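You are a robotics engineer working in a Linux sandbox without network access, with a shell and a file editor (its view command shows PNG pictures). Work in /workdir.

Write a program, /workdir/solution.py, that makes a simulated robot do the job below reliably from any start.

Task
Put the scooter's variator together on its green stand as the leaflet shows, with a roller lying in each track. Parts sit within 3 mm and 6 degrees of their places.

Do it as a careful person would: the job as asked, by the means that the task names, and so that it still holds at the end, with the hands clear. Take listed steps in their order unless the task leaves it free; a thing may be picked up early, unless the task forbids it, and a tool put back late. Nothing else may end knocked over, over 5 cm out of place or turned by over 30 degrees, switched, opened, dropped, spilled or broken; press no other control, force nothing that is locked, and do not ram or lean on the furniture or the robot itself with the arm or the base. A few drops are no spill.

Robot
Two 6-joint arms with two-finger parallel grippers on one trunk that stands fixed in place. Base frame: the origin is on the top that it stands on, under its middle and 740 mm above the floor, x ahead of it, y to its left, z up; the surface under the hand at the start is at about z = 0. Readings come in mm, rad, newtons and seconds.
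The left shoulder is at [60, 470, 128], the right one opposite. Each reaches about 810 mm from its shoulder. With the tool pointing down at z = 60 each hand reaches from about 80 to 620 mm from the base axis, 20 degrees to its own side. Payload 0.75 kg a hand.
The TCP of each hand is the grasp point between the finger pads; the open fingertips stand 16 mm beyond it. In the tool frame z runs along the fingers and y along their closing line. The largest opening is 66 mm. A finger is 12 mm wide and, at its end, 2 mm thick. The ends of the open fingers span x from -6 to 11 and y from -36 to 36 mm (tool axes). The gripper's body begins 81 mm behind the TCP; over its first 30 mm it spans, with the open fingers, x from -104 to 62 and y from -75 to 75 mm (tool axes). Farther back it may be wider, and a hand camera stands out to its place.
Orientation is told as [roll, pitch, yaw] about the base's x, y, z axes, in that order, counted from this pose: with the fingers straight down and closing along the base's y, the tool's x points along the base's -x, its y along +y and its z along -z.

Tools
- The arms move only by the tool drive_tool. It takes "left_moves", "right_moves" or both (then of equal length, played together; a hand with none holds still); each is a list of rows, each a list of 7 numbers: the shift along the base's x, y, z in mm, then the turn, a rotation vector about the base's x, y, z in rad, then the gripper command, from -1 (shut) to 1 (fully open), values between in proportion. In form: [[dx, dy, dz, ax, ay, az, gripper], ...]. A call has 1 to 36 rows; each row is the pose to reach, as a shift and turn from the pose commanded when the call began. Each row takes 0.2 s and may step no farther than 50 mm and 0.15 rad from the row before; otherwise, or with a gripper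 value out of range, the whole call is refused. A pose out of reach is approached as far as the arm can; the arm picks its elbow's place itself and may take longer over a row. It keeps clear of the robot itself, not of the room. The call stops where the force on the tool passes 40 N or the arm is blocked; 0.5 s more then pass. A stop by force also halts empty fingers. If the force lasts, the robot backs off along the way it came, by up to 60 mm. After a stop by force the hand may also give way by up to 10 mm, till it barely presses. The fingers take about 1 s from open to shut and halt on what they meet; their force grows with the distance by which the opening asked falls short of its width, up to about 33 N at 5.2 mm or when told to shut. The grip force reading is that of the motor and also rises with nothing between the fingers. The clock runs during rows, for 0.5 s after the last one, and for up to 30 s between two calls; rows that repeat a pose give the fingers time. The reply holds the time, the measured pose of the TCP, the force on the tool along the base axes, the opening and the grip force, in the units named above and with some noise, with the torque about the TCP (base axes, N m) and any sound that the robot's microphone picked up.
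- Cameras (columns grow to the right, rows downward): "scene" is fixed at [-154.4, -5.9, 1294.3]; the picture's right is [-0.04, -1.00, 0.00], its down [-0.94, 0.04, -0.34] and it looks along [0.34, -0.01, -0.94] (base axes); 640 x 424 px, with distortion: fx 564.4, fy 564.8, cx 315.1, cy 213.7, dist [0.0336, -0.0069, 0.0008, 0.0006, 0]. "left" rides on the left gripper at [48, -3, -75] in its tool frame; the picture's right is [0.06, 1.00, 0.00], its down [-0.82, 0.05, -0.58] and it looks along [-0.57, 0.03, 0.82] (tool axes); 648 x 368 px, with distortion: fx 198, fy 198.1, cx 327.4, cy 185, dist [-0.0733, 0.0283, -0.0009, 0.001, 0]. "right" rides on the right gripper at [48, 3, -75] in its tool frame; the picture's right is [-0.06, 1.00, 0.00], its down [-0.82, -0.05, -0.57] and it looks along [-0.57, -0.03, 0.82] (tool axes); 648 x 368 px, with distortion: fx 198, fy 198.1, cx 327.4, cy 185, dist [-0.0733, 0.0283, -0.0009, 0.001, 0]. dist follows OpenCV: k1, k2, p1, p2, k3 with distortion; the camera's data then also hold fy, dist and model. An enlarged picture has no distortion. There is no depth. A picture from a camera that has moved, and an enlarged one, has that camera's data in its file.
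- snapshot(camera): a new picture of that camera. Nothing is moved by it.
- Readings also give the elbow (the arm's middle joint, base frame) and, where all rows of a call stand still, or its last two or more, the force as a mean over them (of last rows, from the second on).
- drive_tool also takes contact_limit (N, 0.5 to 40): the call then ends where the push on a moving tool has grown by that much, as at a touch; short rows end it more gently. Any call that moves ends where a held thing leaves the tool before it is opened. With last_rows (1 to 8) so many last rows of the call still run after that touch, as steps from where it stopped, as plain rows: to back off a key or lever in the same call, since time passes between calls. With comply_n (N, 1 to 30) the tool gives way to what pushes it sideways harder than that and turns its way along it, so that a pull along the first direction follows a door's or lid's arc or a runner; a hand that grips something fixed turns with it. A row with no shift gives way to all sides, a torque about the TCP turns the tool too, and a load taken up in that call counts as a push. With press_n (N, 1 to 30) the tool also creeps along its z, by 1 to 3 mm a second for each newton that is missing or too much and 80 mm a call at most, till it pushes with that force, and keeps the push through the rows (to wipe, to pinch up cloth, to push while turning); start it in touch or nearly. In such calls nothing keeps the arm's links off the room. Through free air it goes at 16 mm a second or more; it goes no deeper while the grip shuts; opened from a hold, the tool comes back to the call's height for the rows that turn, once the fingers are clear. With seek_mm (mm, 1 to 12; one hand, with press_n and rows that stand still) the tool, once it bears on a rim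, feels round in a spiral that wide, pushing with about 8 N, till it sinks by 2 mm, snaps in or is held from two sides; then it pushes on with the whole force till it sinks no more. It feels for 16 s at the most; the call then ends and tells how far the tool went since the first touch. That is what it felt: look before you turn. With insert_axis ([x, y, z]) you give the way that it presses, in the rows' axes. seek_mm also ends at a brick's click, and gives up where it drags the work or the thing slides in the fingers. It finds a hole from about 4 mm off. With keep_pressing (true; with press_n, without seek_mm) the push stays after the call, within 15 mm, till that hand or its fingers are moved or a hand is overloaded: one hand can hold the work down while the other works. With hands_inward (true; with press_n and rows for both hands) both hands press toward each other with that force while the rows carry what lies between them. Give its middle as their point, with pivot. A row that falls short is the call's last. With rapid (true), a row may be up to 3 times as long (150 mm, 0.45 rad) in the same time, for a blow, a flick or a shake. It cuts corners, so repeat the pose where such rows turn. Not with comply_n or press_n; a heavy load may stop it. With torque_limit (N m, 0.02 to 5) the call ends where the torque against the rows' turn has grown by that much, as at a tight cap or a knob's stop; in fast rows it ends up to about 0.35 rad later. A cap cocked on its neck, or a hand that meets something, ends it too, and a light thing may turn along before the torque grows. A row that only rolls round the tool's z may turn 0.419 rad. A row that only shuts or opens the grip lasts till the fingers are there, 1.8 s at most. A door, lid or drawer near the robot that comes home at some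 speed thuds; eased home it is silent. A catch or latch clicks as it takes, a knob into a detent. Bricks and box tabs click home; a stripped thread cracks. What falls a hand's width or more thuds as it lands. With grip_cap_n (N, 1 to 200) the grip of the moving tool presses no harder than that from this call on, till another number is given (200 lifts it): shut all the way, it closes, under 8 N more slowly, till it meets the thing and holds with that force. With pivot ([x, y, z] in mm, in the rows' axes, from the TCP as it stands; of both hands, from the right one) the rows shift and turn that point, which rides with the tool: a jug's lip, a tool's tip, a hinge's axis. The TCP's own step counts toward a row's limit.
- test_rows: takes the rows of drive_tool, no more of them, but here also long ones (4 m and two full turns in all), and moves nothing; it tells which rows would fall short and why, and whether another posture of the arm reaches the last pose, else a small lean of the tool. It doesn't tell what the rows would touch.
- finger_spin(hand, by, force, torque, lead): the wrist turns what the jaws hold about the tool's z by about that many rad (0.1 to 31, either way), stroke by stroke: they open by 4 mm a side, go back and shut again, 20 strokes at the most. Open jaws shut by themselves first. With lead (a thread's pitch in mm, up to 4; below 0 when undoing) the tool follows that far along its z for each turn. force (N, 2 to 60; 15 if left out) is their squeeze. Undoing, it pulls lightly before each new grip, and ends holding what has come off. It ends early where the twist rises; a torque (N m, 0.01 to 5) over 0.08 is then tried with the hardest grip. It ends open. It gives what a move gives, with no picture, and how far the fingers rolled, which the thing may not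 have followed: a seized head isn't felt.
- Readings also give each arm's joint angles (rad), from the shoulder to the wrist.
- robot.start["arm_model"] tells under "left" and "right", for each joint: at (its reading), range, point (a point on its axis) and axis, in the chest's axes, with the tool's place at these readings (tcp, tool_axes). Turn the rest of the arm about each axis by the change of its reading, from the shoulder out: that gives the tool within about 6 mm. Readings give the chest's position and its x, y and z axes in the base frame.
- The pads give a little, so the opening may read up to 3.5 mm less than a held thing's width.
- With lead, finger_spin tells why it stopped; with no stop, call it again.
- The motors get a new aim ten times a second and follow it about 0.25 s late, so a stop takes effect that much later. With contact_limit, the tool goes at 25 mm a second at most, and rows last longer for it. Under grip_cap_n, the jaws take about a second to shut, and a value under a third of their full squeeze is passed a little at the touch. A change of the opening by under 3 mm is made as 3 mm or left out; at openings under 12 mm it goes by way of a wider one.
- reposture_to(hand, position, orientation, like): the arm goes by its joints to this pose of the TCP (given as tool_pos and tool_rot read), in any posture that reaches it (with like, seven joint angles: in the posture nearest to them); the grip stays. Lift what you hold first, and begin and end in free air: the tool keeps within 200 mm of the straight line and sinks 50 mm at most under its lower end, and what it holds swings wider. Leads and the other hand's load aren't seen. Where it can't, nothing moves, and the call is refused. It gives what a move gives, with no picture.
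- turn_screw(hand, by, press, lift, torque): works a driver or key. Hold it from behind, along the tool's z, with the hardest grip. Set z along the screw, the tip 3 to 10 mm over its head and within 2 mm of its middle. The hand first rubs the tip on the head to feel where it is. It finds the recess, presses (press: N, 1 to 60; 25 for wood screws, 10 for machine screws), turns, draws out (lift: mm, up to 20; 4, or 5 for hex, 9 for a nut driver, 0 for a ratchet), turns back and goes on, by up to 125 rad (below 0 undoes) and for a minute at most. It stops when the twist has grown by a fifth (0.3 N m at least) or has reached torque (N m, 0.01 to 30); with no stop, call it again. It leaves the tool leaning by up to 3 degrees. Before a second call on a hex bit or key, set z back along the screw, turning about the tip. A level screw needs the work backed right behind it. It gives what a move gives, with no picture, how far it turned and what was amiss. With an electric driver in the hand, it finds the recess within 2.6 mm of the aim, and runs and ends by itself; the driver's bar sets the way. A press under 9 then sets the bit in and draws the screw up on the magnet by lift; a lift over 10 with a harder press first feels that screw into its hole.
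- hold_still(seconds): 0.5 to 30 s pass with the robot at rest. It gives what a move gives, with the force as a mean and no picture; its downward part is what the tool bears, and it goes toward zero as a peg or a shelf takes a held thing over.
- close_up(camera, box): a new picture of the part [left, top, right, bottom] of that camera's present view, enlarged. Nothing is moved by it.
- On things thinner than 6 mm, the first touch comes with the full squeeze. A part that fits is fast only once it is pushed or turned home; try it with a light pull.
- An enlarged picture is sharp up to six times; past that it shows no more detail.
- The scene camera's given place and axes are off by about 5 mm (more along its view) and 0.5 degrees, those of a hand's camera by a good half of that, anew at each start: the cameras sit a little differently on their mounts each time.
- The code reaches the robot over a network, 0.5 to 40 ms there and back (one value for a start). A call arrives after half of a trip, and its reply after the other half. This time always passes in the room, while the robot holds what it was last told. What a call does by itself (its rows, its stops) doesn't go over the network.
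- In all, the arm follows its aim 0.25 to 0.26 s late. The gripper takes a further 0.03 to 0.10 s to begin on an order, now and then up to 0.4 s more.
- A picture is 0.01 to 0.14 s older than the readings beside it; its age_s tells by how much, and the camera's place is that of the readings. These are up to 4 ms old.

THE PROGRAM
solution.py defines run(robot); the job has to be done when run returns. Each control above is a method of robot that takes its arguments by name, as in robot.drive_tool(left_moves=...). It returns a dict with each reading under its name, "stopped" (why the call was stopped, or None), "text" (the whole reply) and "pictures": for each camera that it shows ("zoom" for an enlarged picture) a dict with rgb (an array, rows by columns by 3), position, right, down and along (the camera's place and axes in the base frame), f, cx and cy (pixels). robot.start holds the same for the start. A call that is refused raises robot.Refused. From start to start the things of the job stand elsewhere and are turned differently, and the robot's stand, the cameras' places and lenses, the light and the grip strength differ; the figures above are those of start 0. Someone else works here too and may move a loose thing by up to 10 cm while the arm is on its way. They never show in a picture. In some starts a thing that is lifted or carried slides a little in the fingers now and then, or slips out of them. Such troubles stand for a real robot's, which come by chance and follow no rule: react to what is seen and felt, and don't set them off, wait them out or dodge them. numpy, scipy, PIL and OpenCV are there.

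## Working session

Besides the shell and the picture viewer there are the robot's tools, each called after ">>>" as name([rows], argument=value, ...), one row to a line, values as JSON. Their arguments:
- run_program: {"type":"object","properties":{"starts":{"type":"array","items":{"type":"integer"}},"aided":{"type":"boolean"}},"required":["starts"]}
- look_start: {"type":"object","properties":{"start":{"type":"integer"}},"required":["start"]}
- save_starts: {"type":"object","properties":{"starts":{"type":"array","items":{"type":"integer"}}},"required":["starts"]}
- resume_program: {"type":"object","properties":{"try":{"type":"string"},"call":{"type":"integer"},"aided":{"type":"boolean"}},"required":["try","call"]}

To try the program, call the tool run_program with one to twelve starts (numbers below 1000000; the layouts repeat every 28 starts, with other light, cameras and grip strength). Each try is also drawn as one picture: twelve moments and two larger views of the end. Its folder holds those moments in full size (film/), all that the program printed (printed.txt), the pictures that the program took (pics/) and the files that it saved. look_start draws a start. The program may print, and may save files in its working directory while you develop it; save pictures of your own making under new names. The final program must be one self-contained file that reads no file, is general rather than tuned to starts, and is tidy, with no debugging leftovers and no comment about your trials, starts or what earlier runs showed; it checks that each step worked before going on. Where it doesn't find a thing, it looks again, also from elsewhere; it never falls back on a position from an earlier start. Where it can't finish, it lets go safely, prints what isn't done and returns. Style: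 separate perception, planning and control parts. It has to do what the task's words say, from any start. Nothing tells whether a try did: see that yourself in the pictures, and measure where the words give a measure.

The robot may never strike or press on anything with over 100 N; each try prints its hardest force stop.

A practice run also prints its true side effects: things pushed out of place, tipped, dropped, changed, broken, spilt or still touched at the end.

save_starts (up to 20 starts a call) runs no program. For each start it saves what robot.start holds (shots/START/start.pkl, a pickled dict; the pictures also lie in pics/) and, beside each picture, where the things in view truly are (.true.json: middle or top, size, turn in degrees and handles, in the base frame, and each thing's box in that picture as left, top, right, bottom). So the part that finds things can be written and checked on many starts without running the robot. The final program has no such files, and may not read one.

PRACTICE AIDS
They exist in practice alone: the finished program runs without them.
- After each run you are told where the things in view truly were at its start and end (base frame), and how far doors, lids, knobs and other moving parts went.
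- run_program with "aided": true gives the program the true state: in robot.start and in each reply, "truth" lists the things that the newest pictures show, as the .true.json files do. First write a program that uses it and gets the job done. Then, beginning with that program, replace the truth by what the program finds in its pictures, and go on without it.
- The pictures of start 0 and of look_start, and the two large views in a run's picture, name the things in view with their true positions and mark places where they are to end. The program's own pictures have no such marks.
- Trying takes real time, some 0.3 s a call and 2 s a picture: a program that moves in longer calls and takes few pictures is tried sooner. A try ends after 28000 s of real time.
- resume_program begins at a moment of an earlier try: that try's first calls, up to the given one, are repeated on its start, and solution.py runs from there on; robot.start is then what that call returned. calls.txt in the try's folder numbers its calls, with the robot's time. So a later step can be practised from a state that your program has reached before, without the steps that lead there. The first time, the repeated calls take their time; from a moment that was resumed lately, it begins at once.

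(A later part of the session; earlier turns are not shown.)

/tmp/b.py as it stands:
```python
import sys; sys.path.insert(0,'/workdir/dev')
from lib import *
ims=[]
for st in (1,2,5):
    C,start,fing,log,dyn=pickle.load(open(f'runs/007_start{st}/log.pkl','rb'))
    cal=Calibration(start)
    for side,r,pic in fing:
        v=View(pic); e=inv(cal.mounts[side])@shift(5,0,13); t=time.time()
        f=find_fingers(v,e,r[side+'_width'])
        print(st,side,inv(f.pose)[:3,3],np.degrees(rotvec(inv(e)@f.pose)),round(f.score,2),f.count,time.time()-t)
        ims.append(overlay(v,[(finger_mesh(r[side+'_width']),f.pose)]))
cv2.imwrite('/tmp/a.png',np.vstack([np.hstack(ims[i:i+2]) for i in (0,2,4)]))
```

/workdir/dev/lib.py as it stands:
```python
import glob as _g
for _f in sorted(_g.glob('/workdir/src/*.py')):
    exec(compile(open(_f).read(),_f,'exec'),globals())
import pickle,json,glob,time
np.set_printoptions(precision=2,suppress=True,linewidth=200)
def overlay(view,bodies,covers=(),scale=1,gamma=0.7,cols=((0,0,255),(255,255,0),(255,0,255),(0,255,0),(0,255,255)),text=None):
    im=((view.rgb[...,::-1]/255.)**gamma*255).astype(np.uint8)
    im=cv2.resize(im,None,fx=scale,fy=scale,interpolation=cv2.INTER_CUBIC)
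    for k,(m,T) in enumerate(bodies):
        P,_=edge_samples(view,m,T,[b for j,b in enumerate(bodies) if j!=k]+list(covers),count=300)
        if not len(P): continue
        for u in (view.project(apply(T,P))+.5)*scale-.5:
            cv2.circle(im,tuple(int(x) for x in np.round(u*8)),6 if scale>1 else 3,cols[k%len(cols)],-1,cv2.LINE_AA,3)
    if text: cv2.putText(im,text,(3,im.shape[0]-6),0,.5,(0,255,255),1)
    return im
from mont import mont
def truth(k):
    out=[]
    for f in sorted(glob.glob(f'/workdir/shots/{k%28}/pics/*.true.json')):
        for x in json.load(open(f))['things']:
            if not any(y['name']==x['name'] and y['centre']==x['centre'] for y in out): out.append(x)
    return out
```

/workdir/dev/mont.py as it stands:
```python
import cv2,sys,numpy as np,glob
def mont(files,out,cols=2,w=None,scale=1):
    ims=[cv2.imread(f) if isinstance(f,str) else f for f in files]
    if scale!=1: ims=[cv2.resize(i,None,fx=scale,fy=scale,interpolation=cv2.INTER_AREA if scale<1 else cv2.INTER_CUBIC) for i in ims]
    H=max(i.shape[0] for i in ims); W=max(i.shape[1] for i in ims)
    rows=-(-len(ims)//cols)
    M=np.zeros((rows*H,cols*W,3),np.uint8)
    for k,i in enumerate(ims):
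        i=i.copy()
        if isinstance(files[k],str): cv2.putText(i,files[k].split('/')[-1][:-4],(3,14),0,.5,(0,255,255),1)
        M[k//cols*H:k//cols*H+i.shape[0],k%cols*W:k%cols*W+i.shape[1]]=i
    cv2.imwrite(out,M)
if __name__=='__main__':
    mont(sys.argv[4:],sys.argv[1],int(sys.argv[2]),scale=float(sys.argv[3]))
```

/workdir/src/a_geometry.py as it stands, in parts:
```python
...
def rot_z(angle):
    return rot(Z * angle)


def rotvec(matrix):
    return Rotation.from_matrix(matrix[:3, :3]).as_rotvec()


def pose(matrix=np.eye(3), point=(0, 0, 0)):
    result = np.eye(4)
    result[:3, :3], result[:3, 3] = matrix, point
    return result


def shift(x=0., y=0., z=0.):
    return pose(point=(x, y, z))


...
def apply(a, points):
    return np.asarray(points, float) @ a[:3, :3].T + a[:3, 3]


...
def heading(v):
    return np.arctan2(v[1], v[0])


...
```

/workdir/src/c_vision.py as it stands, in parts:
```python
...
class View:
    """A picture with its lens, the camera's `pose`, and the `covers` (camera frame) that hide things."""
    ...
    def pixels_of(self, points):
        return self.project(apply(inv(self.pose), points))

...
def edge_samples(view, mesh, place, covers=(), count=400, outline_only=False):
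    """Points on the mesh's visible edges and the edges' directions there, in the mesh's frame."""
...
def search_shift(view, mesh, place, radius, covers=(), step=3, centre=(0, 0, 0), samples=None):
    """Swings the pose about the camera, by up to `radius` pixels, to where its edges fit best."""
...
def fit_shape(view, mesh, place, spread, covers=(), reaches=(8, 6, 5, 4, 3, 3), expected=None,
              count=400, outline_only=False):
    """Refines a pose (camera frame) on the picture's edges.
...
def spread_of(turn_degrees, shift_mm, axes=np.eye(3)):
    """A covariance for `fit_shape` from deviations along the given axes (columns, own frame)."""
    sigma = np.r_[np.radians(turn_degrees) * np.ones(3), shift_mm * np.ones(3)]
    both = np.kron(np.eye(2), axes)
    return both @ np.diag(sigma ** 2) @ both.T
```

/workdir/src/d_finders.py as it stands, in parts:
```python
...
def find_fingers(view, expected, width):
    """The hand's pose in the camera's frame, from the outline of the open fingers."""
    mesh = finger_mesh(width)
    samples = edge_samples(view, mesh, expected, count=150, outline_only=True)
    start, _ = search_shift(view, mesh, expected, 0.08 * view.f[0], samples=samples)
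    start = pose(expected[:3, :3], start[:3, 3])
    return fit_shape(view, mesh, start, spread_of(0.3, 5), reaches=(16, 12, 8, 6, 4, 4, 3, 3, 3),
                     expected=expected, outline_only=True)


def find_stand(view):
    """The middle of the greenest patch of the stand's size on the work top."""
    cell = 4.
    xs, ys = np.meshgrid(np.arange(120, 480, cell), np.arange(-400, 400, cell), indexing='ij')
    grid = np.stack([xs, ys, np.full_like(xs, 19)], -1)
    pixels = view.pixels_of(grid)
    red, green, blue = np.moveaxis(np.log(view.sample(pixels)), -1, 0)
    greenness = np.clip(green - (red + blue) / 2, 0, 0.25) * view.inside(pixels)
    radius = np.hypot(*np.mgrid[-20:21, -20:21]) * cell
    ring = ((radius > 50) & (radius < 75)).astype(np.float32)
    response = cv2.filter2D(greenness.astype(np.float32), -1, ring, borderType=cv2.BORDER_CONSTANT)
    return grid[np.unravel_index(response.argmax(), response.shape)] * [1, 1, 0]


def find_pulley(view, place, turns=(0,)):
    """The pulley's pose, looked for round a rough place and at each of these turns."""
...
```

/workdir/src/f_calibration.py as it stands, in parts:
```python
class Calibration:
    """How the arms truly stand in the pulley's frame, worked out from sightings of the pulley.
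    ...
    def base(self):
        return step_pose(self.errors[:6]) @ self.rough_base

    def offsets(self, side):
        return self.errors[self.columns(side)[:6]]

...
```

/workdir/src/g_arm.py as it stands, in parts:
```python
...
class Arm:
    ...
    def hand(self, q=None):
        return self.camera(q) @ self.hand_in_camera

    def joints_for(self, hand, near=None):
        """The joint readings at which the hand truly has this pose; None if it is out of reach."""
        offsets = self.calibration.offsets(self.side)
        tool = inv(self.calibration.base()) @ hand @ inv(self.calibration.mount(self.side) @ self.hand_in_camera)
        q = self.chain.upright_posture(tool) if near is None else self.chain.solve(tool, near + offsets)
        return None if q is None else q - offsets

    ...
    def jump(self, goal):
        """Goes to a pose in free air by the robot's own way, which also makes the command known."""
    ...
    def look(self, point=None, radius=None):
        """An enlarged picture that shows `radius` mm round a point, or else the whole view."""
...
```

View /tmp/a.png

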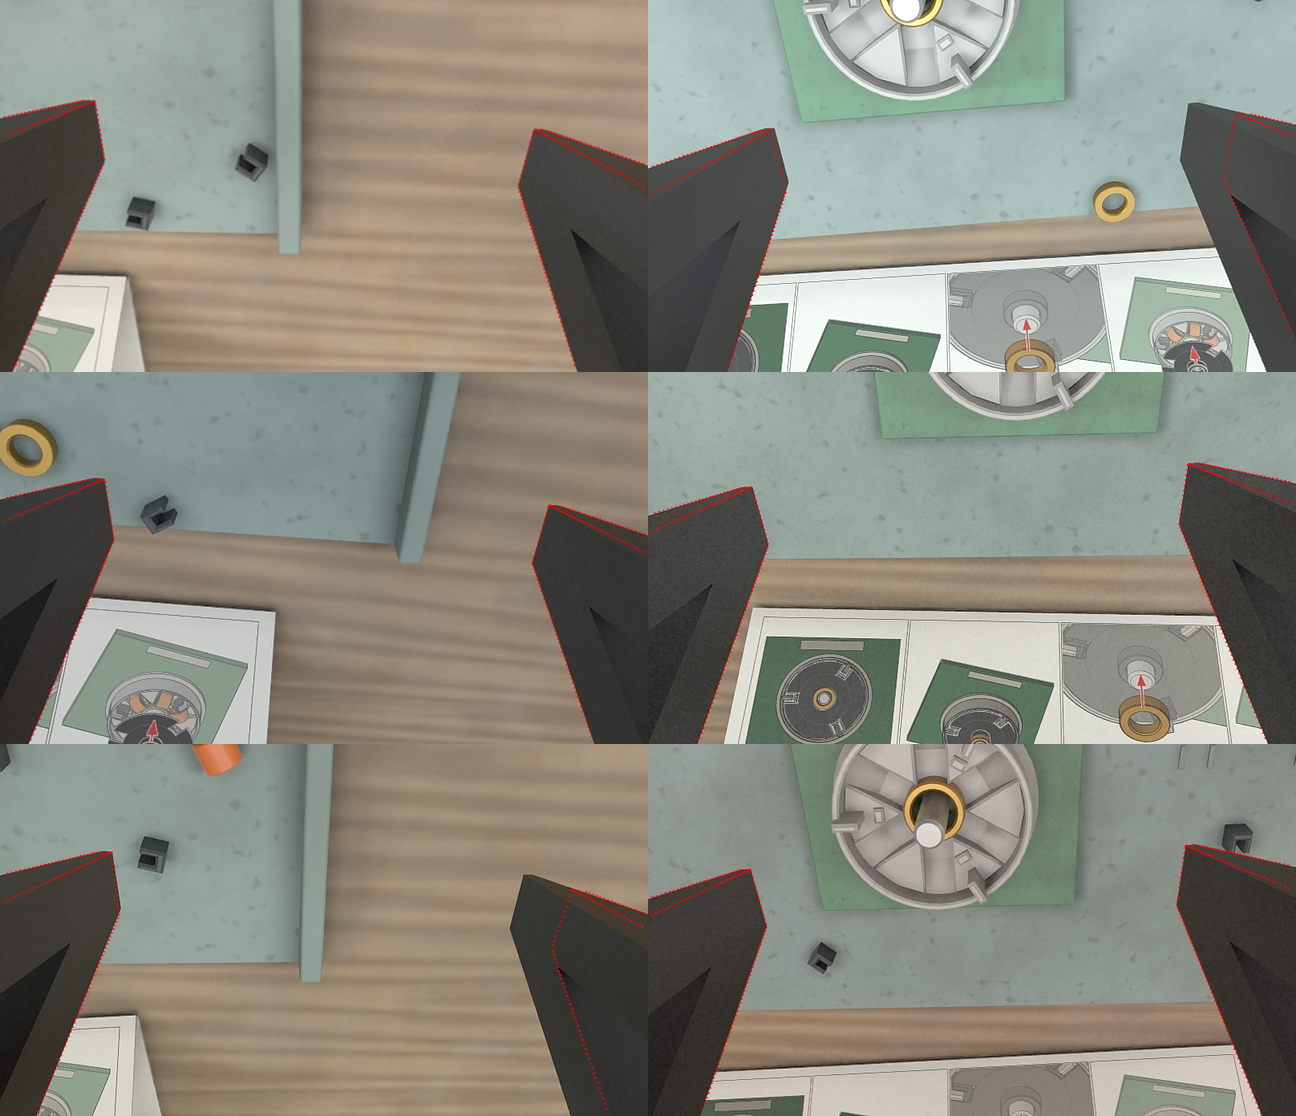

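```bash
cd /workdir; python3 - <<'E'
s=open('/workdir/src/d_finders.py').read()
a=s.index("    samples = edge_samples(view, mesh, expected"); b=s.index("def find_stand")
s=s[:a]+'''    fits = []
    for depth in np.arange(-9, 10, 3):
        start = shift(z=depth) @ expected
        samples = edge_samples(view, mesh, start, count=100, outline_only=True)
        start, _ = search_shift(view, mesh, start, 0.1 * view.f[0], samples=samples)
        fits.append(fit_shape(view, mesh, pose(expected[:3, :3], start[:3, 3]), spread_of(0.3, 5), expected=expected,
                              reaches=(16, 12, 8, 6, 4, 4, 3, 3, 3), outline_only=True))
    return max(fits, key=lambda fit: fit.score)


'''+s[b:]
open('/workdir/src/d_finders.py','w').write(s)
E
OMP_NUM_THREADS=1 python3 /tmp/b.py
cat > /tmp/c.py <<'E'
import sys; sys.path.insert(0,'/workdir/dev')
from lib import *
for k in range(28):
    s=pickle.load(open(f'shots/{k}/start.pkl','rb')); v=View(s['pictures']['right'])
    C=[x for x in truth(k) if x['name']=='variator pulley'][0]['centre']
    print((find_stand(v)-C)[:2],end=' ')
E
OMP_NUM_THREADS=1 python3 /tmp/c.py
```

```text
1 left [ 43.07  -1.26 -87.51] [0.01 0.08 0.38] 0.97 360 0.18950247764587402
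1 right [ 45.25   2.69 -92.83] [-0.32  0.05 -0.45] 0.98 394 0.1560654640197754
2 left [ 42.78  -3.51 -86.16] [ 0.29 -0.08  0.34] 0.98 349 0.1568453311920166
2 right [ 41.74   4.23 -89.15] [-0.52  0.1  -0.03] 0.97 373 0.14668059349060059
5 left [ 45.84  -2.45 -93.41] [ 0.41 -0.01  0.07] 0.99 395 0.14043545722961426
5 right [ 42.8    4.18 -88.69] [-0.33 -0.02 -0.13] 0.97 366 0.139906644821167
[11.  4.] [19. -8.] [5. 8.] [3. 8.] [15. -4.] [ 7. -2.] [3. 4.] [11. -8.] [ 15. -20.] [3. 4.] [  75. -128.] [ 7. -4.] [ 137. -140.] [ 19. -18.] [ 3. -2.] [ 11. -26.] [-1.  4.] [-13.  12.] [-1. -8.] [3. 0.] [-3.  4.] [3. 2.] [ 19. -12.] [-9. 12.] [ -1. -12.] [9. 4.] [-13.   2.] [ 1. 20.] 
```

```bash
cd /workdir; cat > solution.py <<'E'
import sys; sys.path.insert(0,'/workdir/dev')
from lib import *
def hand_axes(yaw,pitch): return rot_z(yaw)@rot(-Y*pitch)@DOWN
def vantage(arm,target,distance,yaw,slant,off=10):
    yaw,slant=np.radians(yaw),np.radians(slant)
    R=hand_axes(yaw,slant-np.radians(off)); cam=np.array(target)-distance*hand_axes(yaw,slant)[:,2]
    return pose(R,cam-R@inv(arm.hand_in_camera)[:3,3])
def run(robot):
    t0=time.time(); out=dict(start=robot.start,survey=[],close=[],cal=[])
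    k=[k for k in range(28) if np.abs(np.array(pickle.load(open(f'/workdir/shots/{k}/start.pkl','rb'))['pictures']['scene']['position'])-robot.start['pictures']['scene']['position']).max()<1][0]
    tr=truth(k); C=np.array([x for x in tr if x['name']=='variator pulley'][0]['centre'])*[1,1,0]
    cal=Calibration(robot.start); R,L=(Arm(robot,s,cal) for s in SIDES)
    def park(a): return cal.base()@pose(DOWN,[290,-400 if a is R else 400,220])
    L.jump(park(L)); R.jump(vantage(R,[300,-130,0],360,0,5))
    for a in (R,L):
        v=a.look(a.hand()[:3,3],33); f=find_fingers(v,a.hand_in_camera,a.width); a.hand_in_camera=f.pose; print(a.side,'fingers',round(f.score,2),inv(f.pose)[:3,3])
    v=R.look(); g=find_stand(v); out['wide']=v.rgb
    v=R.look(g+[0,0,40],100); f=find_pulley(v,pose(point=g),np.radians(np.arange(0,360,10))); print('stand',g-C,round(f.score,2),f.pose[:3,3]-C,np.degrees(rotvec(f.pose)))
    cal.add('right',R.q,inv(f.pose)@v.pose)
    def sight(a,*p):
        goal=vantage(a,[0,0,50],*p); a.go(goal); e=a.hand()[:3,3]-goal[:3,3]
        v=a.look([0,0,45],70); f=find_pulley(v,np.eye(4)); print(a.side,'sight %.2f'%f.score,'miss',apply(f.pose,[0,0,55])-[0,0,55],np.degrees(rotvec(f.pose)),'move err',e)
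        cal.add(a.side,a.q,inv(f.pose)@v.pose); out['cal'].append((a.side,a.q,inv(f.pose)@v.pose))
    def keep(v): return dict(rgb=v.rgb,f=v.f[0],cx=v.centre[0],cy=v.centre[1],position=v.pose[:3,3],right=v.pose[:3,0],down=v.pose[:3,1],along=v.pose[:3,2])
    def survey(a,y):
        for x,sl in ((110,-22),(280,0),(450,15)):
            t=apply(cal.base(),[x,y,0]); a.go(vantage(a,t,400,0,sl)); out['survey'].append((keep(a.look(t,125)),a.width,a.hand_in_camera))
    def close(a):
        for x in tr:
            if x['name'] not in('pulley boss','roller weight','slide piece','thrust collar','ramp plate'): continue
            c=np.array(x['centre'])
            if (c[1]<0)!=(a is R) or np.hypot(*c[:2])<170: continue
            if x['name']=='roller weight' and x['tilt']<45 and np.random.rand()<.5: continue
            p=c-C; az=np.degrees(heading(c-[60,-470 if a is R else 470,0]))
            goal=vantage(a,p,185,az*.5,22,14)
            if a.joints_for(goal) is None: print('unreach',c); continue
            up=goal.copy(); up[2,3]=125; here=a.hand(); here[2,3]=max(here[2,3],125)
            if a.joints_for(up) is None or a.joints_for(here) is None: print('unreach up',c); continue
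            a.go(here,up,goal); out['close'].append((x,p,keep(a.look(p,36 if x['name']!='ramp plate' else 60)),a.width,a.hand_in_camera))
        here=a.hand(); here[2,3]=max(here[2,3],140); a.go(here,park(a))
    for p in ((220,70,30),(200,150,10),(200,-60,10)): sight(R,*p)
    survey(R,-235); close(R)
    for p in ((330,-70,40),(280,-110,45)): sight(L,*p)
    survey(L,160); close(L)
    out['C']=C; out['base']=cal.base(); out['k']=k
    print('errors',cal.errors[:3]*1000,cal.errors[3:6],cal.offsets('right')*1000,cal.offsets('left')*1000,'base',cal.base()[:3,3]+C)
    if k==0:
        L.go(cal.base()@pose(hand_axes(-np.pi/2,1.35),[260,130,250])); R.go(cal.base()@pose(DOWN,[260,-150,150]))
        out['side']=keep(L.look(R.hand()[:3,3]+[0,0,110],140)); out['rh']=R.hand()
    pickle.dump(out,open('log.pkl','wb')); print(time.time()-t0)
E
python3 - <<'E'
s=open('/workdir/src/d_finders.py').read()
s=s.replace('''    ring = ((radius > 50) & (radius < 75)).astype(np.float32)
''','''    ring = (((radius > 50) & (radius < 75)) - 1.5 * (radius < 35)).astype(np.float32)
''')
open('/workdir/src/d_finders.py','w').write(s)
E
OMP_NUM_THREADS=1 python3 /tmp/c.py
```

```text
[11.  4.] [19. -8.] [5. 8.] [3. 8.] [15. -4.] [ 7. -2.] [3. 4.] [11. -8.] [ 15. -20.] [3. 4.] [  75. -128.] [ 7. -4.] [ 145. -148.] [ 19. -18.] [ 3. -2.] [ 11. -26.] [-1.  4.] [-13.  12.] [-1. -8.] [3. 0.] [-3.  4.] [3. 2.] [ 19. -12.] [-9. 12.] [ -1. -12.] [13.  4.] [-13.   2.] [ 1. 20.] 
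```

>>> run_program(starts=[0,27])

```text
start 0: the program crashed; ended at 17 s after 12 calls; force stops 0; side effects: none; picture: runs/011_start0/film.png
truly, at the start (base frame, mm): pulley boss middle [300.0, -215.0, 28.0], turned -115.0 degrees; roller weight middle [125.0, -47.0, 9.0], turned -105.0 degrees; roller weight middle [213.0, -59.0, 18.0], turned 28.0 degrees; roller weight middle [228.0, 179.0, 18.0], turned -172.0 degrees; roller weight middle [268.0, 127.0, 18.0], turned 58.0 degrees; roller weight middle [210.0, -126.0, 18.0], turned 79.0 degrees; roller weight middle [331.0, 175.0, 18.0], turned -84.0 degrees; slide piece middle [363.0, 54.0, 17.0], turned -132.0 degrees; slide piece middle [498.0, 144.0, 8.0], turned 158.0 degrees; slide piece middle [460.0, 137.0, 17.0], turned -14.0 degrees; ramp plate middle [310.0, -295.0, 23.0], turned -90.0 degrees; thrust collar middle [453.0, -13.0, 13.0], turned -127.0 degrees; variator pulley middle [325.0, -80.0, 47.0], turned -90.0 degrees; variator job board middle [340.0, -80.0, 15.0], turned -90.0 degrees; leaflet middle [619.0, -114.0, 133.0], turned -92.0 degrees
truly, at the end (base frame, mm): pulley boss middle [300.0, -215.0, 28.0], turned -115.0 degrees; roller weight middle [125.0, -47.0, 9.0], turned -105.0 degrees; roller weight middle [213.0, -59.0, 18.0], turned 28.0 degrees; roller weight middle [228.0, 179.0, 18.0], turned -172.0 degrees; roller weight middle [268.0, 127.0, 18.0], turned 58.0 degrees; roller weight middle [210.0, -126.0, 18.0], turned 79.0 degrees; roller weight middle [331.0, 175.0, 18.0], turned -84.0 degrees; slide piece middle [363.0, 54.0, 17.0], turned -132.0 degrees; slide piece middle [498.0, 144.0, 8.0], turned 158.0 degrees; slide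 piece middle [460.0, 137.0, 17.0], turned -14.0 degrees; ramp plate middle [310.0, -295.0, 23.0], turned -90.0 degrees; thrust collar middle [453.0, -13.0, 13.0], turned -127.0 degrees; variator pulley middle [325.0, -80.0, 47.0], turned -90.0 degrees; variator job board middle [340.0, -80.0, 15.0], turned -90.0 degrees; leaflet middle [619.0, -114.0, 133.0], turned -92.0 degrees
right fingers 0.98 [ 42.15   0.87 -87.52]
left fingers 0.96 [ 39.87  -4.07 -84.86]
stand [11.  0.  0.] 0.72 [ 1.44 -0.79  1.92] [-0.33 -1.03  3.28]
right sight 0.84 miss [ 0.44 -2.31 -0.16] [-0.38 -0.61 -0.48] move err [0.36 1.28 2.99]
right sight 0.81 miss [ 0.52 -0.32  0.04] [0.23 0.95 0.03] move err [ 0.45  0.75 -0.05]
right sight 0.82 miss [-0.39  1.27  0.21] [0.01 0.71 0.05] move err [0.46 0.54 0.04]
Traceback (most recent call last):
  File "solution.py", line 42, in run
    survey(R,-235); close(R)
    ~~~~~~^^^^^^^^
  File "solution.py", line 27, in survey
    t=apply(cal.base(),[x,y,0]); a.go(vantage(a,t,400,0,sl)); out['survey'].append((keep(a.look(t,125)),a.width,a.hand_in_camera))
                                 ~~~~^^^^^^^^^^^^^^^^^^^^^^^
  File "/workdir/src/g_arm.py", line 103, in go
    raise Trouble(f'a pose is out of the {self.side} arm\'s reach')
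lib.Trouble: a pose is out of the right arm's reach

start 27: the program crashed; ended at 17 s after 12 calls; force stops 0; side effects: none; picture: runs/011_start27/film.png
truly, at the start (base frame, mm): pulley boss middle [119.0, -300.0, 10.0], turned 91.0 degrees; roller weight middle [142.0, 72.0, 9.0], turned 16.0 degrees; roller weight middle [61.0, 60.0, 9.0], turned -80.0 degrees; roller weight middle [200.0, 175.0, 18.0], turned -90.0 degrees; roller weight middle [128.0, -101.0, 9.0], turned 24.0 degrees; roller weight middle [159.0, -68.0, 18.0], turned -27.0 degrees; roller weight middle [133.0, 179.0, 7.0], turned -111.0 degrees; slide piece middle [425.0, -218.0, 17.0], turned 33.0 degrees; slide piece middle [353.0, 311.0, 8.0], turned 84.0 degrees; slide piece middle [450.0, 134.0, 6.0], turned 79.0 degrees; ramp plate middle [260.0, -295.0, 23.0], turned -90.0 degrees; thrust collar middle [377.0, -79.0, 13.0], turned 138.0 degrees; variator pulley middle [275.0, -80.0, 47.0], turned -90.0 degrees; variator job board middle [290.0, -80.0, 15.0], turned -90.0 degrees; leaflet middle [558.0, -91.0, 133.0], turned -87.0 degrees
truly, at the end (base frame, mm): pulley boss middle [119.0, -300.0, 10.0], turned 91.0 degrees; roller weight middle [142.0, 72.0, 9.0], turned 16.0 degrees; roller weight middle [61.0, 60.0, 9.0], turned -80.0 degrees; roller weight middle [200.0, 175.0, 18.0], turned -90.0 degrees; roller weight middle [128.0, -101.0, 9.0], turned 24.0 degrees; roller weight middle [159.0, -68.0, 18.0], turned -27.0 degrees; roller weight middle [133.0, 179.0, 7.0], turned -111.0 degrees; slide piece middle [425.0, -218.0, 17.0], turned 33.0 degrees; slide piece middle [353.0, 311.0, 8.0], turned 84.0 degrees; slide piece middle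 [450.0, 134.0, 6.0], turned 79.0 degrees; ramp plate middle [260.0, -295.0, 23.0], turned -90.0 degrees; thrust collar middle [377.0, -79.0, 13.0], turned 138.0 degrees; variator pulley middle [275.0, -80.0, 47.0], turned -90.0 degrees; variator job board middle [290.0, -80.0, 15.0], turned -90.0 degrees; leaflet middle [558.0, -91.0, 133.0], turned -87.0 degrees
right fingers 0.95 [ 40.86   2.75 -90.74]
left fingers 0.96 [ 43.44  -4.76 -90.85]
stand [-7. 20.  0.] 0.65 [-6.88 21.91  3.25] [ 2.87  0.06 -0.51]
right sight 0.76 miss [-1.1  -5.41  0.67] [0.65 0.1  0.01] move err [-0.19  0.38  2.37]
right sight 0.74 miss [ 1.43 -0.19  0.77] [ 0.01  0.06 -0.07] move err [0.46 0.11 0.47]
right sight 0.72 miss [-0.5   0.35  0.12] [ 0.11 -0.38 -0.06] move err [ 0.35  0.73 -0.04]
Traceback (most recent call last):
  File "solution.py", line 42, in run
    survey(R,-235); close(R)
    ~~~~~~^^^^^^^^
  File "solution.py", line 27, in survey
    t=apply(cal.base(),[x,y,0]); a.go(vantage(a,t,400,0,sl)); out['survey'].append((keep(a.look(t,125)),a.width,a.hand_in_camera))
                                 ~~~~^^^^^^^^^^^^^^^^^^^^^^^
  File "/workdir/src/g_arm.py", line 103, in go
    raise Trouble(f'a pose is out of the {self.side} arm\'s reach')
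lib.Trouble: a pose is out of the right arm's reach
```

```bash
cd /workdir; python3 - <<'E'
s=open('solution.py').read()
a=s.index("    def survey(a,y):"); b=s.index("    def close(a):")
s=s[:a]+'''    def survey(a,ys):
        for y,sl in ys:
            t=apply(cal.base(),[280,y,0]); a.go(vantage(a,t,340,90 if a is R else -90,sl,7)); out['survey'].append((keep(a.look(t,155)),a.width,a.hand_in_camera))
'''+s[b:]
s=s.replace("survey(R,-235)","survey(R,((-30,15),(-200,5),(-370,0)))").replace("survey(L,160)","survey(L,((130,5),(290,0)))")
open('solution.py','w').write(s)
E
cat > /tmp/c.py <<'E'
import sys; sys.path.insert(0,'/workdir/dev')
from lib import *
exec(open('/workdir/solution.py').read().split('def run')[0])
s=pickle.load(open(f'shots/0/start.pkl','rb'))
class Rb: start=s
cal=Calibration(s); R,L=(Arm(Rb,x,cal) for x in SIDES)
for a,ys in ((R,((-30,15),(-200,5),(-370,0))),(L,((130,5),(290,0)))):
    for y,sl in ys: print(a.joints_for(vantage(a,[280,y,0],340,90 if a is R else -90,sl,7)))
for C in ([325,-180,50],[275,-80,50]):
  for p in ((330,-70,40),(280,-110,45)): print(L.joints_for(vantage(L,C,*p)))
print(L.joints_for(pose(hand_axes(-np.pi/2,1.35),[260,130,250])))
E
OMP_NUM_THREADS=1 python3 /tmp/c.py
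```

```text
[ 1.04  0.31  1.05  0.07  1.66 -0.52]
[ 0.92  0.03  1.42 -0.02  1.72 -0.66]
[ 0.63 -0.27  1.76 -0.1   1.72 -0.96]
[ 1.02  0.25  1.13 -0.02  1.79 -0.56]
[ 0.83 -0.1   1.58 -0.08  1.75 -0.75]
[ 1.16  0.41  0.97  0.03  1.23 -0.07]
None
[ 1.18 -0.01  1.56  0.03  1.07 -0.05]
[ 0.85  0.31  1.33  0.56  1.24 -1.19]
[ 0.59 -0.29  2.31  1.62  0.95 -1.97]
```

```bash
cd /workdir; sed -i 's/((330,-70,40),(280,-110,45))/((330,-70,40),(360,-92,52))/; s/goal=vantage(a,\[0,0,50\],\*p); a.go(goal)/goal=vantage(a,[0,0,50],*p)\n        if a.joints_for(goal) is None: print("no sight"); return\n        a.go(goal)/' solution.py; sed -i 's/(280,-110,45)/(360,-92,52)/' /tmp/c.py; OMP_NUM_THREADS=1 python3 /tmp/c.py | tail -5
```

```text
[ 1.16  0.41  0.97  0.03  1.23 -0.07]
[ 0.85  0.22  1.39  0.56  1.03 -0.93]
[ 1.18 -0.01  1.56  0.03  1.07 -0.05]
[ 0.76 -0.13  1.83  0.63  1.01 -1.07]
[ 0.59 -0.29  2.31  1.62  0.95 -1.97]
```

>>> run_program(starts=[0,27,14,18,21,10])

```text
start 0: the program ran to its end; ended at 66 s after 43 calls; force stops 0; side effects: none; picture: runs/012_start0/film.png
truly, at the start (base frame, mm): pulley boss middle [300.0, -215.0, 28.0], turned -115.0 degrees; roller weight middle [125.0, -47.0, 9.0], turned -105.0 degrees; roller weight middle [213.0, -59.0, 18.0], turned 28.0 degrees; roller weight middle [228.0, 179.0, 18.0], turned -172.0 degrees; roller weight middle [268.0, 127.0, 18.0], turned 58.0 degrees; roller weight middle [210.0, -126.0, 18.0], turned 79.0 degrees; roller weight middle [331.0, 175.0, 18.0], turned -84.0 degrees; slide piece middle [363.0, 54.0, 17.0], turned -132.0 degrees; slide piece middle [498.0, 144.0, 8.0], turned 158.0 degrees; slide piece middle [460.0, 137.0, 17.0], turned -14.0 degrees;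 ramp plate middle [310.0, -295.0, 23.0], turned -90.0 degrees; thrust collar middle [453.0, -13.0, 13.0], turned -127.0 degrees; variator pulley middle [325.0, -80.0, 47.0], turned -90.0 degrees; variator job board middle [340.0, -80.0, 15.0], turned -90.0 degrees; leaflet middle [619.0, -114.0, 133.0], turned -92.0 degrees
truly, at the end (base frame, mm): pulley boss middle [300.0, -215.0, 28.0], turned -115.0 degrees; roller weight middle [125.0, -47.0, 9.0], turned -105.0 degrees; roller weight middle [213.0, -59.0, 18.0], turned 28.0 degrees; roller weight middle [228.0, 179.0, 18.0], turned -172.0 degrees; roller weight middle [268.0, 127.0, 18.0], turned 58.0 degrees; roller weight middle [210.0, -126.0, 18.0], turned 79.0 degrees; roller weight middle [331.0, 175.0, 18.0], turned -84.0 degrees; slide piece middle [363.0, 54.0, 17.0], turned -132.0 degrees; slide piece middle [498.0, 144.0, 8.0], turned 158.0 degrees; slide piece middle [460.0, 137.0, 17.0], turned -14.0 degrees; ramp plate middle [310.0, -295.0, 23.0], turned -90.0 degrees; thrust collar middle [453.0, -13.0, 13.0], turned -127.0 degrees; variator pulley middle [325.0, -80.0, 47.0], turned -90.0 degrees; variator job board middle [340.0, -80.0, 15.0], turned -90.0 degrees; leaflet middle [619.0, -114.0, 133.0], turned -92.0 degrees; yellow cloth middle [304.0, -577.0, 20.0], its own corners [[372.0, -480.0, 1.0], [299.0, -541.0, 1.0], [166.0, -579.0, 1.0], [406.0, -653.0, 1.0]], 32% lying open
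right fingers 0.98 [ 42.15   0.87 -87.51]
left fingers 0.96 [ 39.87  -4.06 -84.86]
stand [3. 0. 0.] 0.71 [-0.3   0.53  1.92] [-0.18 -0.81  3.48]
right sight 0.84 miss [ 1.42 -3.56 -0.38] [-0.53 -0.83 -0.56] move err [-0.45  0.85  2.73]
right sight 0.80 miss [-0.13 -0.28  0.37] [ 0.23  0.8  -0.17] move err [1.57 1.27 1.1 ]
right sight 0.81 miss [0.5  0.52 0.26] [-0.24  0.42 -0.07] move err [ 0.39  0.38 -0.12]
unreach [453. -13.  13.]
left sight 0.79 miss [ 1.22 -2.67  5.98] [-1.1  -0.08  0.8 ] move err [ 0.8  -1.31  4.11]
left sight 0.82 miss [ 4.99  2.92 -3.27] [0.53 0.4  0.06] move err [-0.24 -1.05  4.07]
errors [-1.06 -0.22 51.61] [ 2.56 -2.41 -0.12] [ 5.67  1.07 -2.71  8.55 -1.51 55.08] [ -3.28  -4.21   2.85  -1.    23.95 -19.5 ] base [ 3.6   0.01 -0.29]
80.85000491142273

start 27: the program ran to its end; ended at 64 s after 42 calls; force stops 0; side effects: none; picture: runs/012_start27/film.png
truly, at the start (base frame, mm): pulley boss middle [119.0, -300.0, 10.0], turned 91.0 degrees; roller weight middle [142.0, 72.0, 9.0], turned 16.0 degrees; roller weight middle [61.0, 60.0, 9.0], turned -80.0 degrees; roller weight middle [200.0, 175.0, 18.0], turned -90.0 degrees; roller weight middle [128.0, -101.0, 9.0], turned 24.0 degrees; roller weight middle [159.0, -68.0, 18.0], turned -27.0 degrees; roller weight middle [133.0, 179.0, 7.0], turned -111.0 degrees; slide piece middle [425.0, -218.0, 17.0], turned 33.0 degrees; slide piece middle [353.0, 311.0, 8.0], turned 84.0 degrees; slide piece middle [450.0, 134.0, 6.0], turned 79.0 degrees; ramp plate middle [260.0, -295.0, 23.0], turned -90.0 degrees; thrust collar middle [377.0, -79.0, 13.0], turned 138.0 degrees; variator pulley middle [275.0, -80.0, 47.0], turned -90.0 degrees; variator job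 board middle [290.0, -80.0, 15.0], turned -90.0 degrees; leaflet middle [558.0, -91.0, 133.0], turned -87.0 degrees
truly, at the end (base frame, mm): pulley boss middle [119.0, -300.0, 10.0], turned 91.0 degrees; roller weight middle [142.0, 72.0, 9.0], turned 16.0 degrees; roller weight middle [61.0, 60.0, 9.0], turned -80.0 degrees; roller weight middle [200.0, 175.0, 18.0], turned -90.0 degrees; roller weight middle [128.0, -101.0, 9.0], turned 24.0 degrees; roller weight middle [159.0, -68.0, 18.0], turned -27.0 degrees; roller weight middle [133.0, 179.0, 7.0], turned -111.0 degrees; slide piece middle [425.0, -218.0, 17.0], turned 33.0 degrees; slide piece middle [353.0, 311.0, 8.0], turned 84.0 degrees; slide piece middle [450.0, 134.0, 6.0], turned 79.0 degrees; ramp plate middle [260.0, -295.0, 23.0], turned -90.0 degrees; thrust collar middle [377.0, -79.0, 13.0], turned 138.0 degrees; yellow cloth middle [254.0, -577.0, 20.0], its own corners [[322.0, -480.0, 1.0], [249.0, -541.0, 1.0], [116.0, -579.0, 1.0], [356.0, -653.0, 1.0]], 32% lying open; variator pulley middle [275.0, -80.0, 47.0], turned -90.0 degrees; variator job board middle [290.0, -80.0, 15.0], turned -90.0 degrees; leaflet middle [558.0, -91.0, 133.0], turned -87.0 degrees
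right fingers 0.95 [ 40.86   2.75 -90.74]
left fingers 0.96 [ 43.44  -4.76 -90.85]
stand [-7. 20.  0.] 0.66 [-7.1  21.93  2.68] [ 2.9   0.04 -0.47]
right sight 0.76 miss [-0.9  -5.29  0.98] [0.62 0.14 0.  ] move err [1.55 0.82 2.41]
right sight 0.74 miss [ 1.68 -0.79  1.21] [-0.04  0.09 -0.14] move err [-0.44 -0.16  0.09]
right sight 0.73 miss [-0.3   0.07  0.44] [ 0.04 -0.38 -0.1 ] move err [0.51 0.77 0.18]
left sight 0.77 miss [3.32 2.54 1.56] [-2.07  3.58  3.49] move err [-0.25 -1.29  2.44]
left sight 0.78 miss [-0.74  2.15 -3.15] [0.64 0.78 0.02] move err [ 1.98 -1.14  3.78]
errors [-1.   -2.14 -5.38] [-1.13 25.45  0.39] [  0.05  -0.43   4.89 -29.    40.92 -12.07] [ 28.8    4.88  -9.36 -41.97  10.62 -53.05] base [ 5.82  2.55 -0.24]
87.80444765090942

start 14: the program ran to its end; ended at 72 s after 48 calls; force stops 0; side effects: none; picture: runs/012_start14/film.png
truly, at the start (base frame, mm): pulley boss middle [155.0, -262.0, 19.0], turned 58.0 degrees; roller weight middle [183.0, -82.0, 9.0], turned 115.0 degrees; roller weight middle [126.0, 98.0, 9.0], turned -16.0 degrees; roller weight middle [280.0, 146.0, 18.0], turned -114.0 degrees; roller weight middle [185.0, 73.0, 9.0], turned 178.0 degrees; roller weight middle [315.0, 65.0, 18.0], turned -90.0 degrees; roller weight middle [342.0, 155.0, 18.0], turned 34.0 degrees; slide piece middle [451.0, -40.0, 17.0], turned -38.0 degrees; slide piece middle [442.0, 255.0, 8.0], turned -120.0 degrees; slide piece middle [484.0, 124.0, 6.0], turned -100.0 degrees; ramp plate middle [310.0, -345.0, 23.0], turned -90.0 degrees; thrust collar middle [410.0, -291.0, 13.0], turned 52.0 degrees; variator pulley middle [325.0, -130.0, 47.0], turned -90.0 degrees; variator job board middle [340.0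, -130.0, 15.0], turned -90.0 degrees; leaflet middle [613.0, -152.0, 133.0], turned -87.0 degrees
truly, at the end (base frame, mm): pulley boss middle [155.0, -262.0, 19.0], turned 58.0 degrees; roller weight middle [183.0, -82.0, 9.0], turned 115.0 degrees; roller weight middle [126.0, 98.0, 9.0], turned -16.0 degrees; roller weight middle [280.0, 146.0, 18.0], turned -114.0 degrees; roller weight middle [185.0, 73.0, 9.0], turned 178.0 degrees; roller weight middle [315.0, 65.0, 18.0], turned -90.0 degrees; roller weight middle [342.0, 155.0, 18.0], turned 34.0 degrees; slide piece middle [451.0, -40.0, 17.0], turned -38.0 degrees; slide piece middle [442.0, 255.0, 8.0], turned -120.0 degrees; slide piece middle [484.0, 124.0, 6.0], turned -100.0 degrees; ramp plate middle [310.0, -345.0, 23.0], turned -90.0 degrees; thrust collar middle [410.0, -291.0, 13.0], turned 52.0 degrees; yellow cloth middle [304.0, -627.0, 20.0], its own corners [[372.0, -530.0, 1.0], [299.0, -591.0, 1.0], [166.0, -629.0, 1.0], [406.0, -703.0, 1.0]], 32% lying open; variator pulley middle [325.0, -130.0, 47.0], turned -90.0 degrees; variator job board middle [340.0, -130.0, 15.0], turned -90.0 degrees; leaflet middle [613.0, -152.0, 133.0], turned -87.0 degrees
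right fingers 0.96 [ 43.68   1.46 -91.52]
left fingers 0.98 [ 45.11  -2.85 -92.34]
stand [3. 2. 0.] 0.64 [ 0.64  2.74 -2.1 ] [ 0.53 -0.59  1.79]
right sight 0.81 miss [-2.94 -1.44 -1.46] [-0.91  0.49  0.14] move err [1.08 2.45 2.45]
right sight 0.79 miss [ 1.53 -2.09  0.5 ] [ 0.21  0.74 -0.32] move err [ 0.29 -0.85 -0.44]
right sight 0.76 miss [0.07 0.03 0.25] [-0.15  0.35 -0.04] move err [-0.17  0.04 -0.27]
left sight 0.76 miss [  0.68 -15.15   7.59] [-2.94  1.69  3.78] move err [-2.57 -0.55  5.54]
left sight 0.79 miss [0.66 0.24 0.81] [0.01 0.23 0.01] move err [2.14 1.55 4.08]
errors [-0.42  0.38 17.38] [3.38 0.49 0.81] [ 8.08 -0.52  2.08  4.99 -5.96 23.6 ] [  2.35  -5.97   3.66 -18.88  34.21 -65.01] base [4.56 2.26 0.88]
94.66894268989563

start 18: the program ran to its end; ended at 66 s after 44 calls; force stops 0; side effects: none; picture: runs/012_start18/film.png
truly, at the start (base frame, mm): pulley boss middle [214.0, -93.0, 28.0], turned 89.0 degrees; roller weight middle [283.0, -29.0, 18.0], turned 115.0 degrees; roller weight middle [210.0, -245.0, 18.0], turned 158.0 degrees; roller weight middle [283.0, 67.0, 18.0], turned -38.0 degrees; roller weight middle [213.0, -3.0, 18.0], turned 121.0 degrees; roller weight middle [245.0, 47.0, 18.0], turned 87.0 degrees; roller weight middle [320.0, 102.0, 18.0], turned 138.0 degrees; slide piece middle [492.0, -86.0, 6.0], turned 177.0 degrees; slide piece middle [470.0, -1.0, 17.0], turned -153.0 degrees; slide piece middle [363.0, 65.0, 17.0], turned 85.0 degrees; ramp plate middle [310.0, -395.0, 23.0], turned -90.0 degrees; thrust collar middle [463.0, -331.0, 13.0], turned 145.0 degrees; variator pulley middle [325.0, -180.0, 47.0], turned -90.0 degrees; variator job board middle [340.0, -180.0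, 15.0], turned -90.0 degrees; leaflet middle [611.0, -193.0, 133.0], turned -92.0 degrees
truly, at the end (base frame, mm): pulley boss middle [214.0, -93.0, 28.0], turned 89.0 degrees; roller weight middle [283.0, -29.0, 18.0], turned 115.0 degrees; roller weight middle [210.0, -245.0, 18.0], turned 158.0 degrees; roller weight middle [283.0, 67.0, 18.0], turned -38.0 degrees; roller weight middle [213.0, -3.0, 18.0], turned 121.0 degrees; roller weight middle [245.0, 47.0, 18.0], turned 87.0 degrees; roller weight middle [320.0, 102.0, 18.0], turned 138.0 degrees; slide piece middle [492.0, -86.0, 6.0], turned 177.0 degrees; slide piece middle [470.0, -1.0, 17.0], turned -153.0 degrees; slide piece middle [363.0, 65.0, 17.0], turned 85.0 degrees; ramp plate middle [310.0, -395.0, 23.0], turned -90.0 degrees; thrust collar middle [463.0, -331.0, 13.0], turned 145.0 degrees; variator pulley middle [325.0, -180.0, 47.0], turned -90.0 degrees; variator job board middle [340.0, -180.0, 15.0], turned -90.0 degrees; yellow cloth middle [304.0, -677.0, 20.0], its own corners [[372.0, -580.0, 1.0], [300.0, -641.0, 1.0], [166.0, -679.0, 1.0], [406.0, -753.0, 1.0]], 32% lying open; leaflet middle [611.0, -193.0, 133.0], turned -92.0 degrees
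right fingers 0.98 [ 47.41   3.35 -91.77]
left fingers 0.95 [ 42.75  -2.15 -90.4 ]
stand [ 3. -8.  0.] 0.68 [-0.68 -6.22 -1.67] [-0.93  0.24 -1.22]
right sight 0.81 miss [1.66 5.64 3.51] [ 0.68  0.84 -0.  ] move err [-0.04  1.37  2.42]
right sight 0.79 miss [ 1.11 -0.54  0.92] [ 0.27  0.2  -0.14] move err [-0.57 -0.95 -0.41]
right sight 0.77 miss [-0.46 -0.27  0.65] [ 0.58  0.24 -0.14] move err [-0.29  0.31 -0.09]
unreach [470.  -1.  17.]
left sight 0.73 miss [-2.77 -3.99  0.64] [-0.09 -2.44 -1.7 ] move err [ 1.27 -1.01  2.99]
left sight 0.76 miss [3.12 1.16 0.3 ] [ 0.01 -0.18  0.33] move err [ 1.05 -0.14  4.05]
errors [ -0.79   0.12 -36.58] [ 0.2  -7.38  0.24] [  6.47  -5.66   6.    -3.19 -13.03 -31.26] [-13.42  -5.55  -0.71  18.25  25.4   36.7 ] base [3.74 3.72 0.13]
89.4293065071106

start 21: the program ran to its end; ended at 74 s after 50 calls; force stops 0; side effects: none; picture: runs/012_start21/film.png
truly, at the start (base frame, mm): pulley boss middle [173.0, -40.0, 10.0], turned -90.0 degrees; roller weight middle [210.0, -177.0, 18.0], turned -44.0 degrees; roller weight middle [186.0, 7.0, 7.0], turned 126.0 degrees; roller weight middle [294.0, 157.0, 18.0], turned 149.0 degrees; roller weight middle [133.0, -195.0, 9.0], turned -105.0 degrees; roller weight middle [292.0, -23.0, 18.0], turned -106.0 degrees; roller weight middle [254.0, 157.0, 18.0], turned 65.0 degrees; slide piece middle [349.0, -255.0, 17.0], turned 69.0 degrees; slide piece middle [488.0, 190.0, 8.0], turned -140.0 degrees; slide piece middle [385.0, 218.0, 8.0], turned 147.0 degrees; ramp plate middle [310.0, -345.0, 23.0], turned -90.0 degrees; thrust collar middle [455.0, -192.0, 13.0], turned 92.0 degrees; variator pulley middle [325.0, -130.0, 47.0], turned -90.0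 degrees; variator job board middle [340.0, -130.0, 15.0], turned -90.0 degrees; leaflet middle [611.0, -164.0, 133.0], turned -95.0 degrees
truly, at the end (base frame, mm): pulley boss middle [173.0, -40.0, 10.0], turned -90.0 degrees; roller weight middle [210.0, -177.0, 18.0], turned -44.0 degrees; roller weight middle [186.0, 7.0, 7.0], turned 126.0 degrees; roller weight middle [294.0, 157.0, 18.0], turned 149.0 degrees; roller weight middle [133.0, -195.0, 9.0], turned -105.0 degrees; roller weight middle [292.0, -23.0, 18.0], turned -106.0 degrees; roller weight middle [254.0, 157.0, 18.0], turned 65.0 degrees; slide piece middle [349.0, -255.0, 17.0], turned 69.0 degrees; slide piece middle [488.0, 190.0, 8.0], turned -140.0 degrees; slide piece middle [385.0, 218.0, 8.0], turned 147.0 degrees; ramp plate middle [310.0, -345.0, 23.0], turned -90.0 degrees; thrust collar middle [455.0, -192.0, 13.0], turned 92.0 degrees; yellow cloth middle [304.0, -628.0, 20.0], its own corners [[371.0, -530.0, 1.0], [299.0, -591.0, 1.0], [166.0, -629.0, 1.0], [406.0, -703.0, 1.0]], 32% lying open; variator pulley middle [325.0, -130.0, 47.0], turned -90.0 degrees; variator job board middle [340.0, -130.0, 15.0], turned -90.0 degrees; leaflet middle [611.0, -164.0, 133.0], turned -95.0 degrees
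right fingers 0.95 [ 41.36   2.97 -89.6 ]
left fingers 0.97 [ 43.92  -4.58 -88.9 ]
stand [ 7. -2.  0.] 0.62 [ 5.88  1.03 -0.13] [-0.38 -2.01  0.22]
right sight 0.78 miss [ 0.13 -3.63 -1.26] [ 0.    0.79 -0.04] move err [ 0.35 -0.16  2.2 ]
right sight 0.76 miss [0.21 1.31 0.29] [ 0.55  0.41 -0.1 ] move err [ 0.55 -0.58  0.02]
right sight 0.74 miss [-0.24 -0.61  0.36] [0.24 0.38 0.03] move err [1.01 1.39 1.29]
left sight 0.72 miss [ 4.51 -9.19  9.28] [-1.05 -2.35 -2.6 ] move err [-3.13 -2.02  4.63]
left sight 0.75 miss [-0.79  0.5  -0.61] [ 0.02  0.45 -0.14] move err [0.85 0.69 5.76]
errors [-0.53 -0.53 -2.81] [6.49 0.43 0.87] [-12.83   1.39  -5.59  26.66  15.35  -7.15] [-6.7   3.49  2.   11.17 20.68 35.53] base [1.69 1.54 0.63]
95.24874782562256

start 10: the program ran to its end; ended at 72 s after 50 calls; force stops 0; side effects: none; picture: runs/012_start10/film.png
truly, at the start (base frame, mm): pulley boss middle [234.0, 63.0, 29.0], turned -94.0 degrees; roller weight middle [214.0, -59.0, 18.0], turned -48.0 degrees; roller weight middle [185.0, -1.0, 7.0], turned 122.0 degrees; roller weight middle [195.0, 212.0, 9.0], turned 65.0 degrees; roller weight middle [183.0, -164.0, 7.0], turned -57.0 degrees; roller weight middle [173.0, 159.0, 9.0], turned 18.0 degrees; roller weight middle [241.0, 196.0, 18.0], turned -59.0 degrees; slide piece middle [433.0, 39.0, 17.0], turned 151.0 degrees; slide piece middle [443.0, 209.0, 17.0], turned -158.0 degrees; slide piece middle [365.0, 149.0, 17.0], turned -122.0 degrees; ramp plate middle [310.0, -295.0, 23.0], turned -90.0 degrees; thrust collar middle [364.0, -221.0, 13.0], turned -173.0 degrees; yellow cloth middle [304.0, -578.0, 20.0], its own corners [[371.0, -480.0, 1.0], [299.0, -541.0, 1.0],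 [166.0, -579.0, 1.0], [406.0, -653.0, 1.0]], 32% lying open; variator pulley middle [325.0, -80.0, 47.0], turned -90.0 degrees; variator job board middle [340.0, -80.0, 15.0], turned -90.0 degrees
truly, at the end (base frame, mm): pulley boss middle [234.0, 63.0, 29.0], turned -94.0 degrees; roller weight middle [214.0, -59.0, 18.0], turned -48.0 degrees; roller weight middle [185.0, -1.0, 7.0], turned 122.0 degrees; roller weight middle [195.0, 212.0, 9.0], turned 65.0 degrees; roller weight middle [183.0, -164.0, 7.0], turned -57.0 degrees; roller weight middle [173.0, 159.0, 9.0], turned 18.0 degrees; roller weight middle [241.0, 196.0, 18.0], turned -59.0 degrees; slide piece middle [433.0, 39.0, 17.0], turned 151.0 degrees; slide piece middle [443.0, 209.0, 17.0], turned -158.0 degrees; slide piece middle [365.0, 149.0, 17.0], turned -122.0 degrees; ramp plate middle [310.0, -295.0, 23.0], turned -90.0 degrees; thrust collar middle [364.0, -221.0, 13.0], turned -173.0 degrees; yellow cloth middle [304.0, -578.0, 20.0], its own corners [[371.0, -480.0, 1.0], [299.0, -541.0, 1.0], [166.0, -579.0, 1.0], [406.0, -653.0, 1.0]], 32% lying open; variator pulley middle [325.0, -80.0, 47.0], turned -90.0 degrees; variator job board middle [340.0, -80.0, 15.0], turned -90.0 degrees
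right fingers 0.97 [ 43.1    5.44 -90.44]
left fingers 0.97 [ 46.29  -2.68 -94.03]
stand [15. -8.  0.] 0.68 [12.31 -7.46 -2.36] [-1.01 -2.41 -0.46]
right sight 0.81 miss [ 2.26  1.58 -0.66] [-0.34  0.41  0.12] move err [0.83 0.58 3.4 ]
right sight 0.78 miss [0.82 2.18 0.1 ] [ 0.17 -0.18 -0.13] move err [ 2.15  0.66 -0.4 ]
right sight 0.79 miss [0.01 1.24 0.23] [-0.08 -0.11 -0.05] move err [ 0.86 -0.31  0.72]
left sight 0.73 miss [14.7  -4.9  -0.14] [ 1.22 -3.16 -0.64] move err [-1.34 -2.51  4.74]
left sight 0.77 miss [-1.89 -0.78 -2.56] [ 0.23 -0.4   0.01] move err [-1.41 -0.94  2.35]
errors [ 0.33 -0.09 -2.91] [10.77 -6.64  1.58] [-23.82  -2.49   4.89  49.65   7.14 -13.36] [-33.26   2.95   1.64  74.06  13.99 -26.11] base [-1.56 -1.09  1.58]
99.47387385368347
```

```bash
cd /workdir; cat > /tmp/b.py <<'E'
import sys; sys.path.insert(0,'/workdir/dev')
from lib import *
ims=[]
for st in (27,10):
    o=pickle.load(open(f'runs/012_start{st}/log.pkl','rb'))
    ims+=[p['rgb'][...,::-1] for p,_,_ in o['survey']][:4 if st==27 else 3]
o=pickle.load(open(f'runs/012_start0/log.pkl','rb'))
im=cv2.resize(o['side']['rgb'][::-1,::-1,::-1],(648,368)); 
v=View(o['side'])
pts=apply(o['rh'],[[x,0,z] for x in (-104,0,62) for z in (0,-94,-124)])
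for u in v.pixels_of(pts): cv2.circle(im,(int((v.size[0]-1-u[0])*648/v.size[0]),int((v.size[1]-1-u[1])*368/v.size[1])),3,(0,0,255),-1)
ims.append(im)
ims=[cv2.resize(i,(648,368)) for i in ims]
cv2.imwrite('/tmp/a.png',np.vstack([np.hstack(ims[i:i+2]) for i in (0,2,4,6)]))
E
OMP_NUM_THREADS=1 python3 /tmp/b.py
```

```text
(no output)
```

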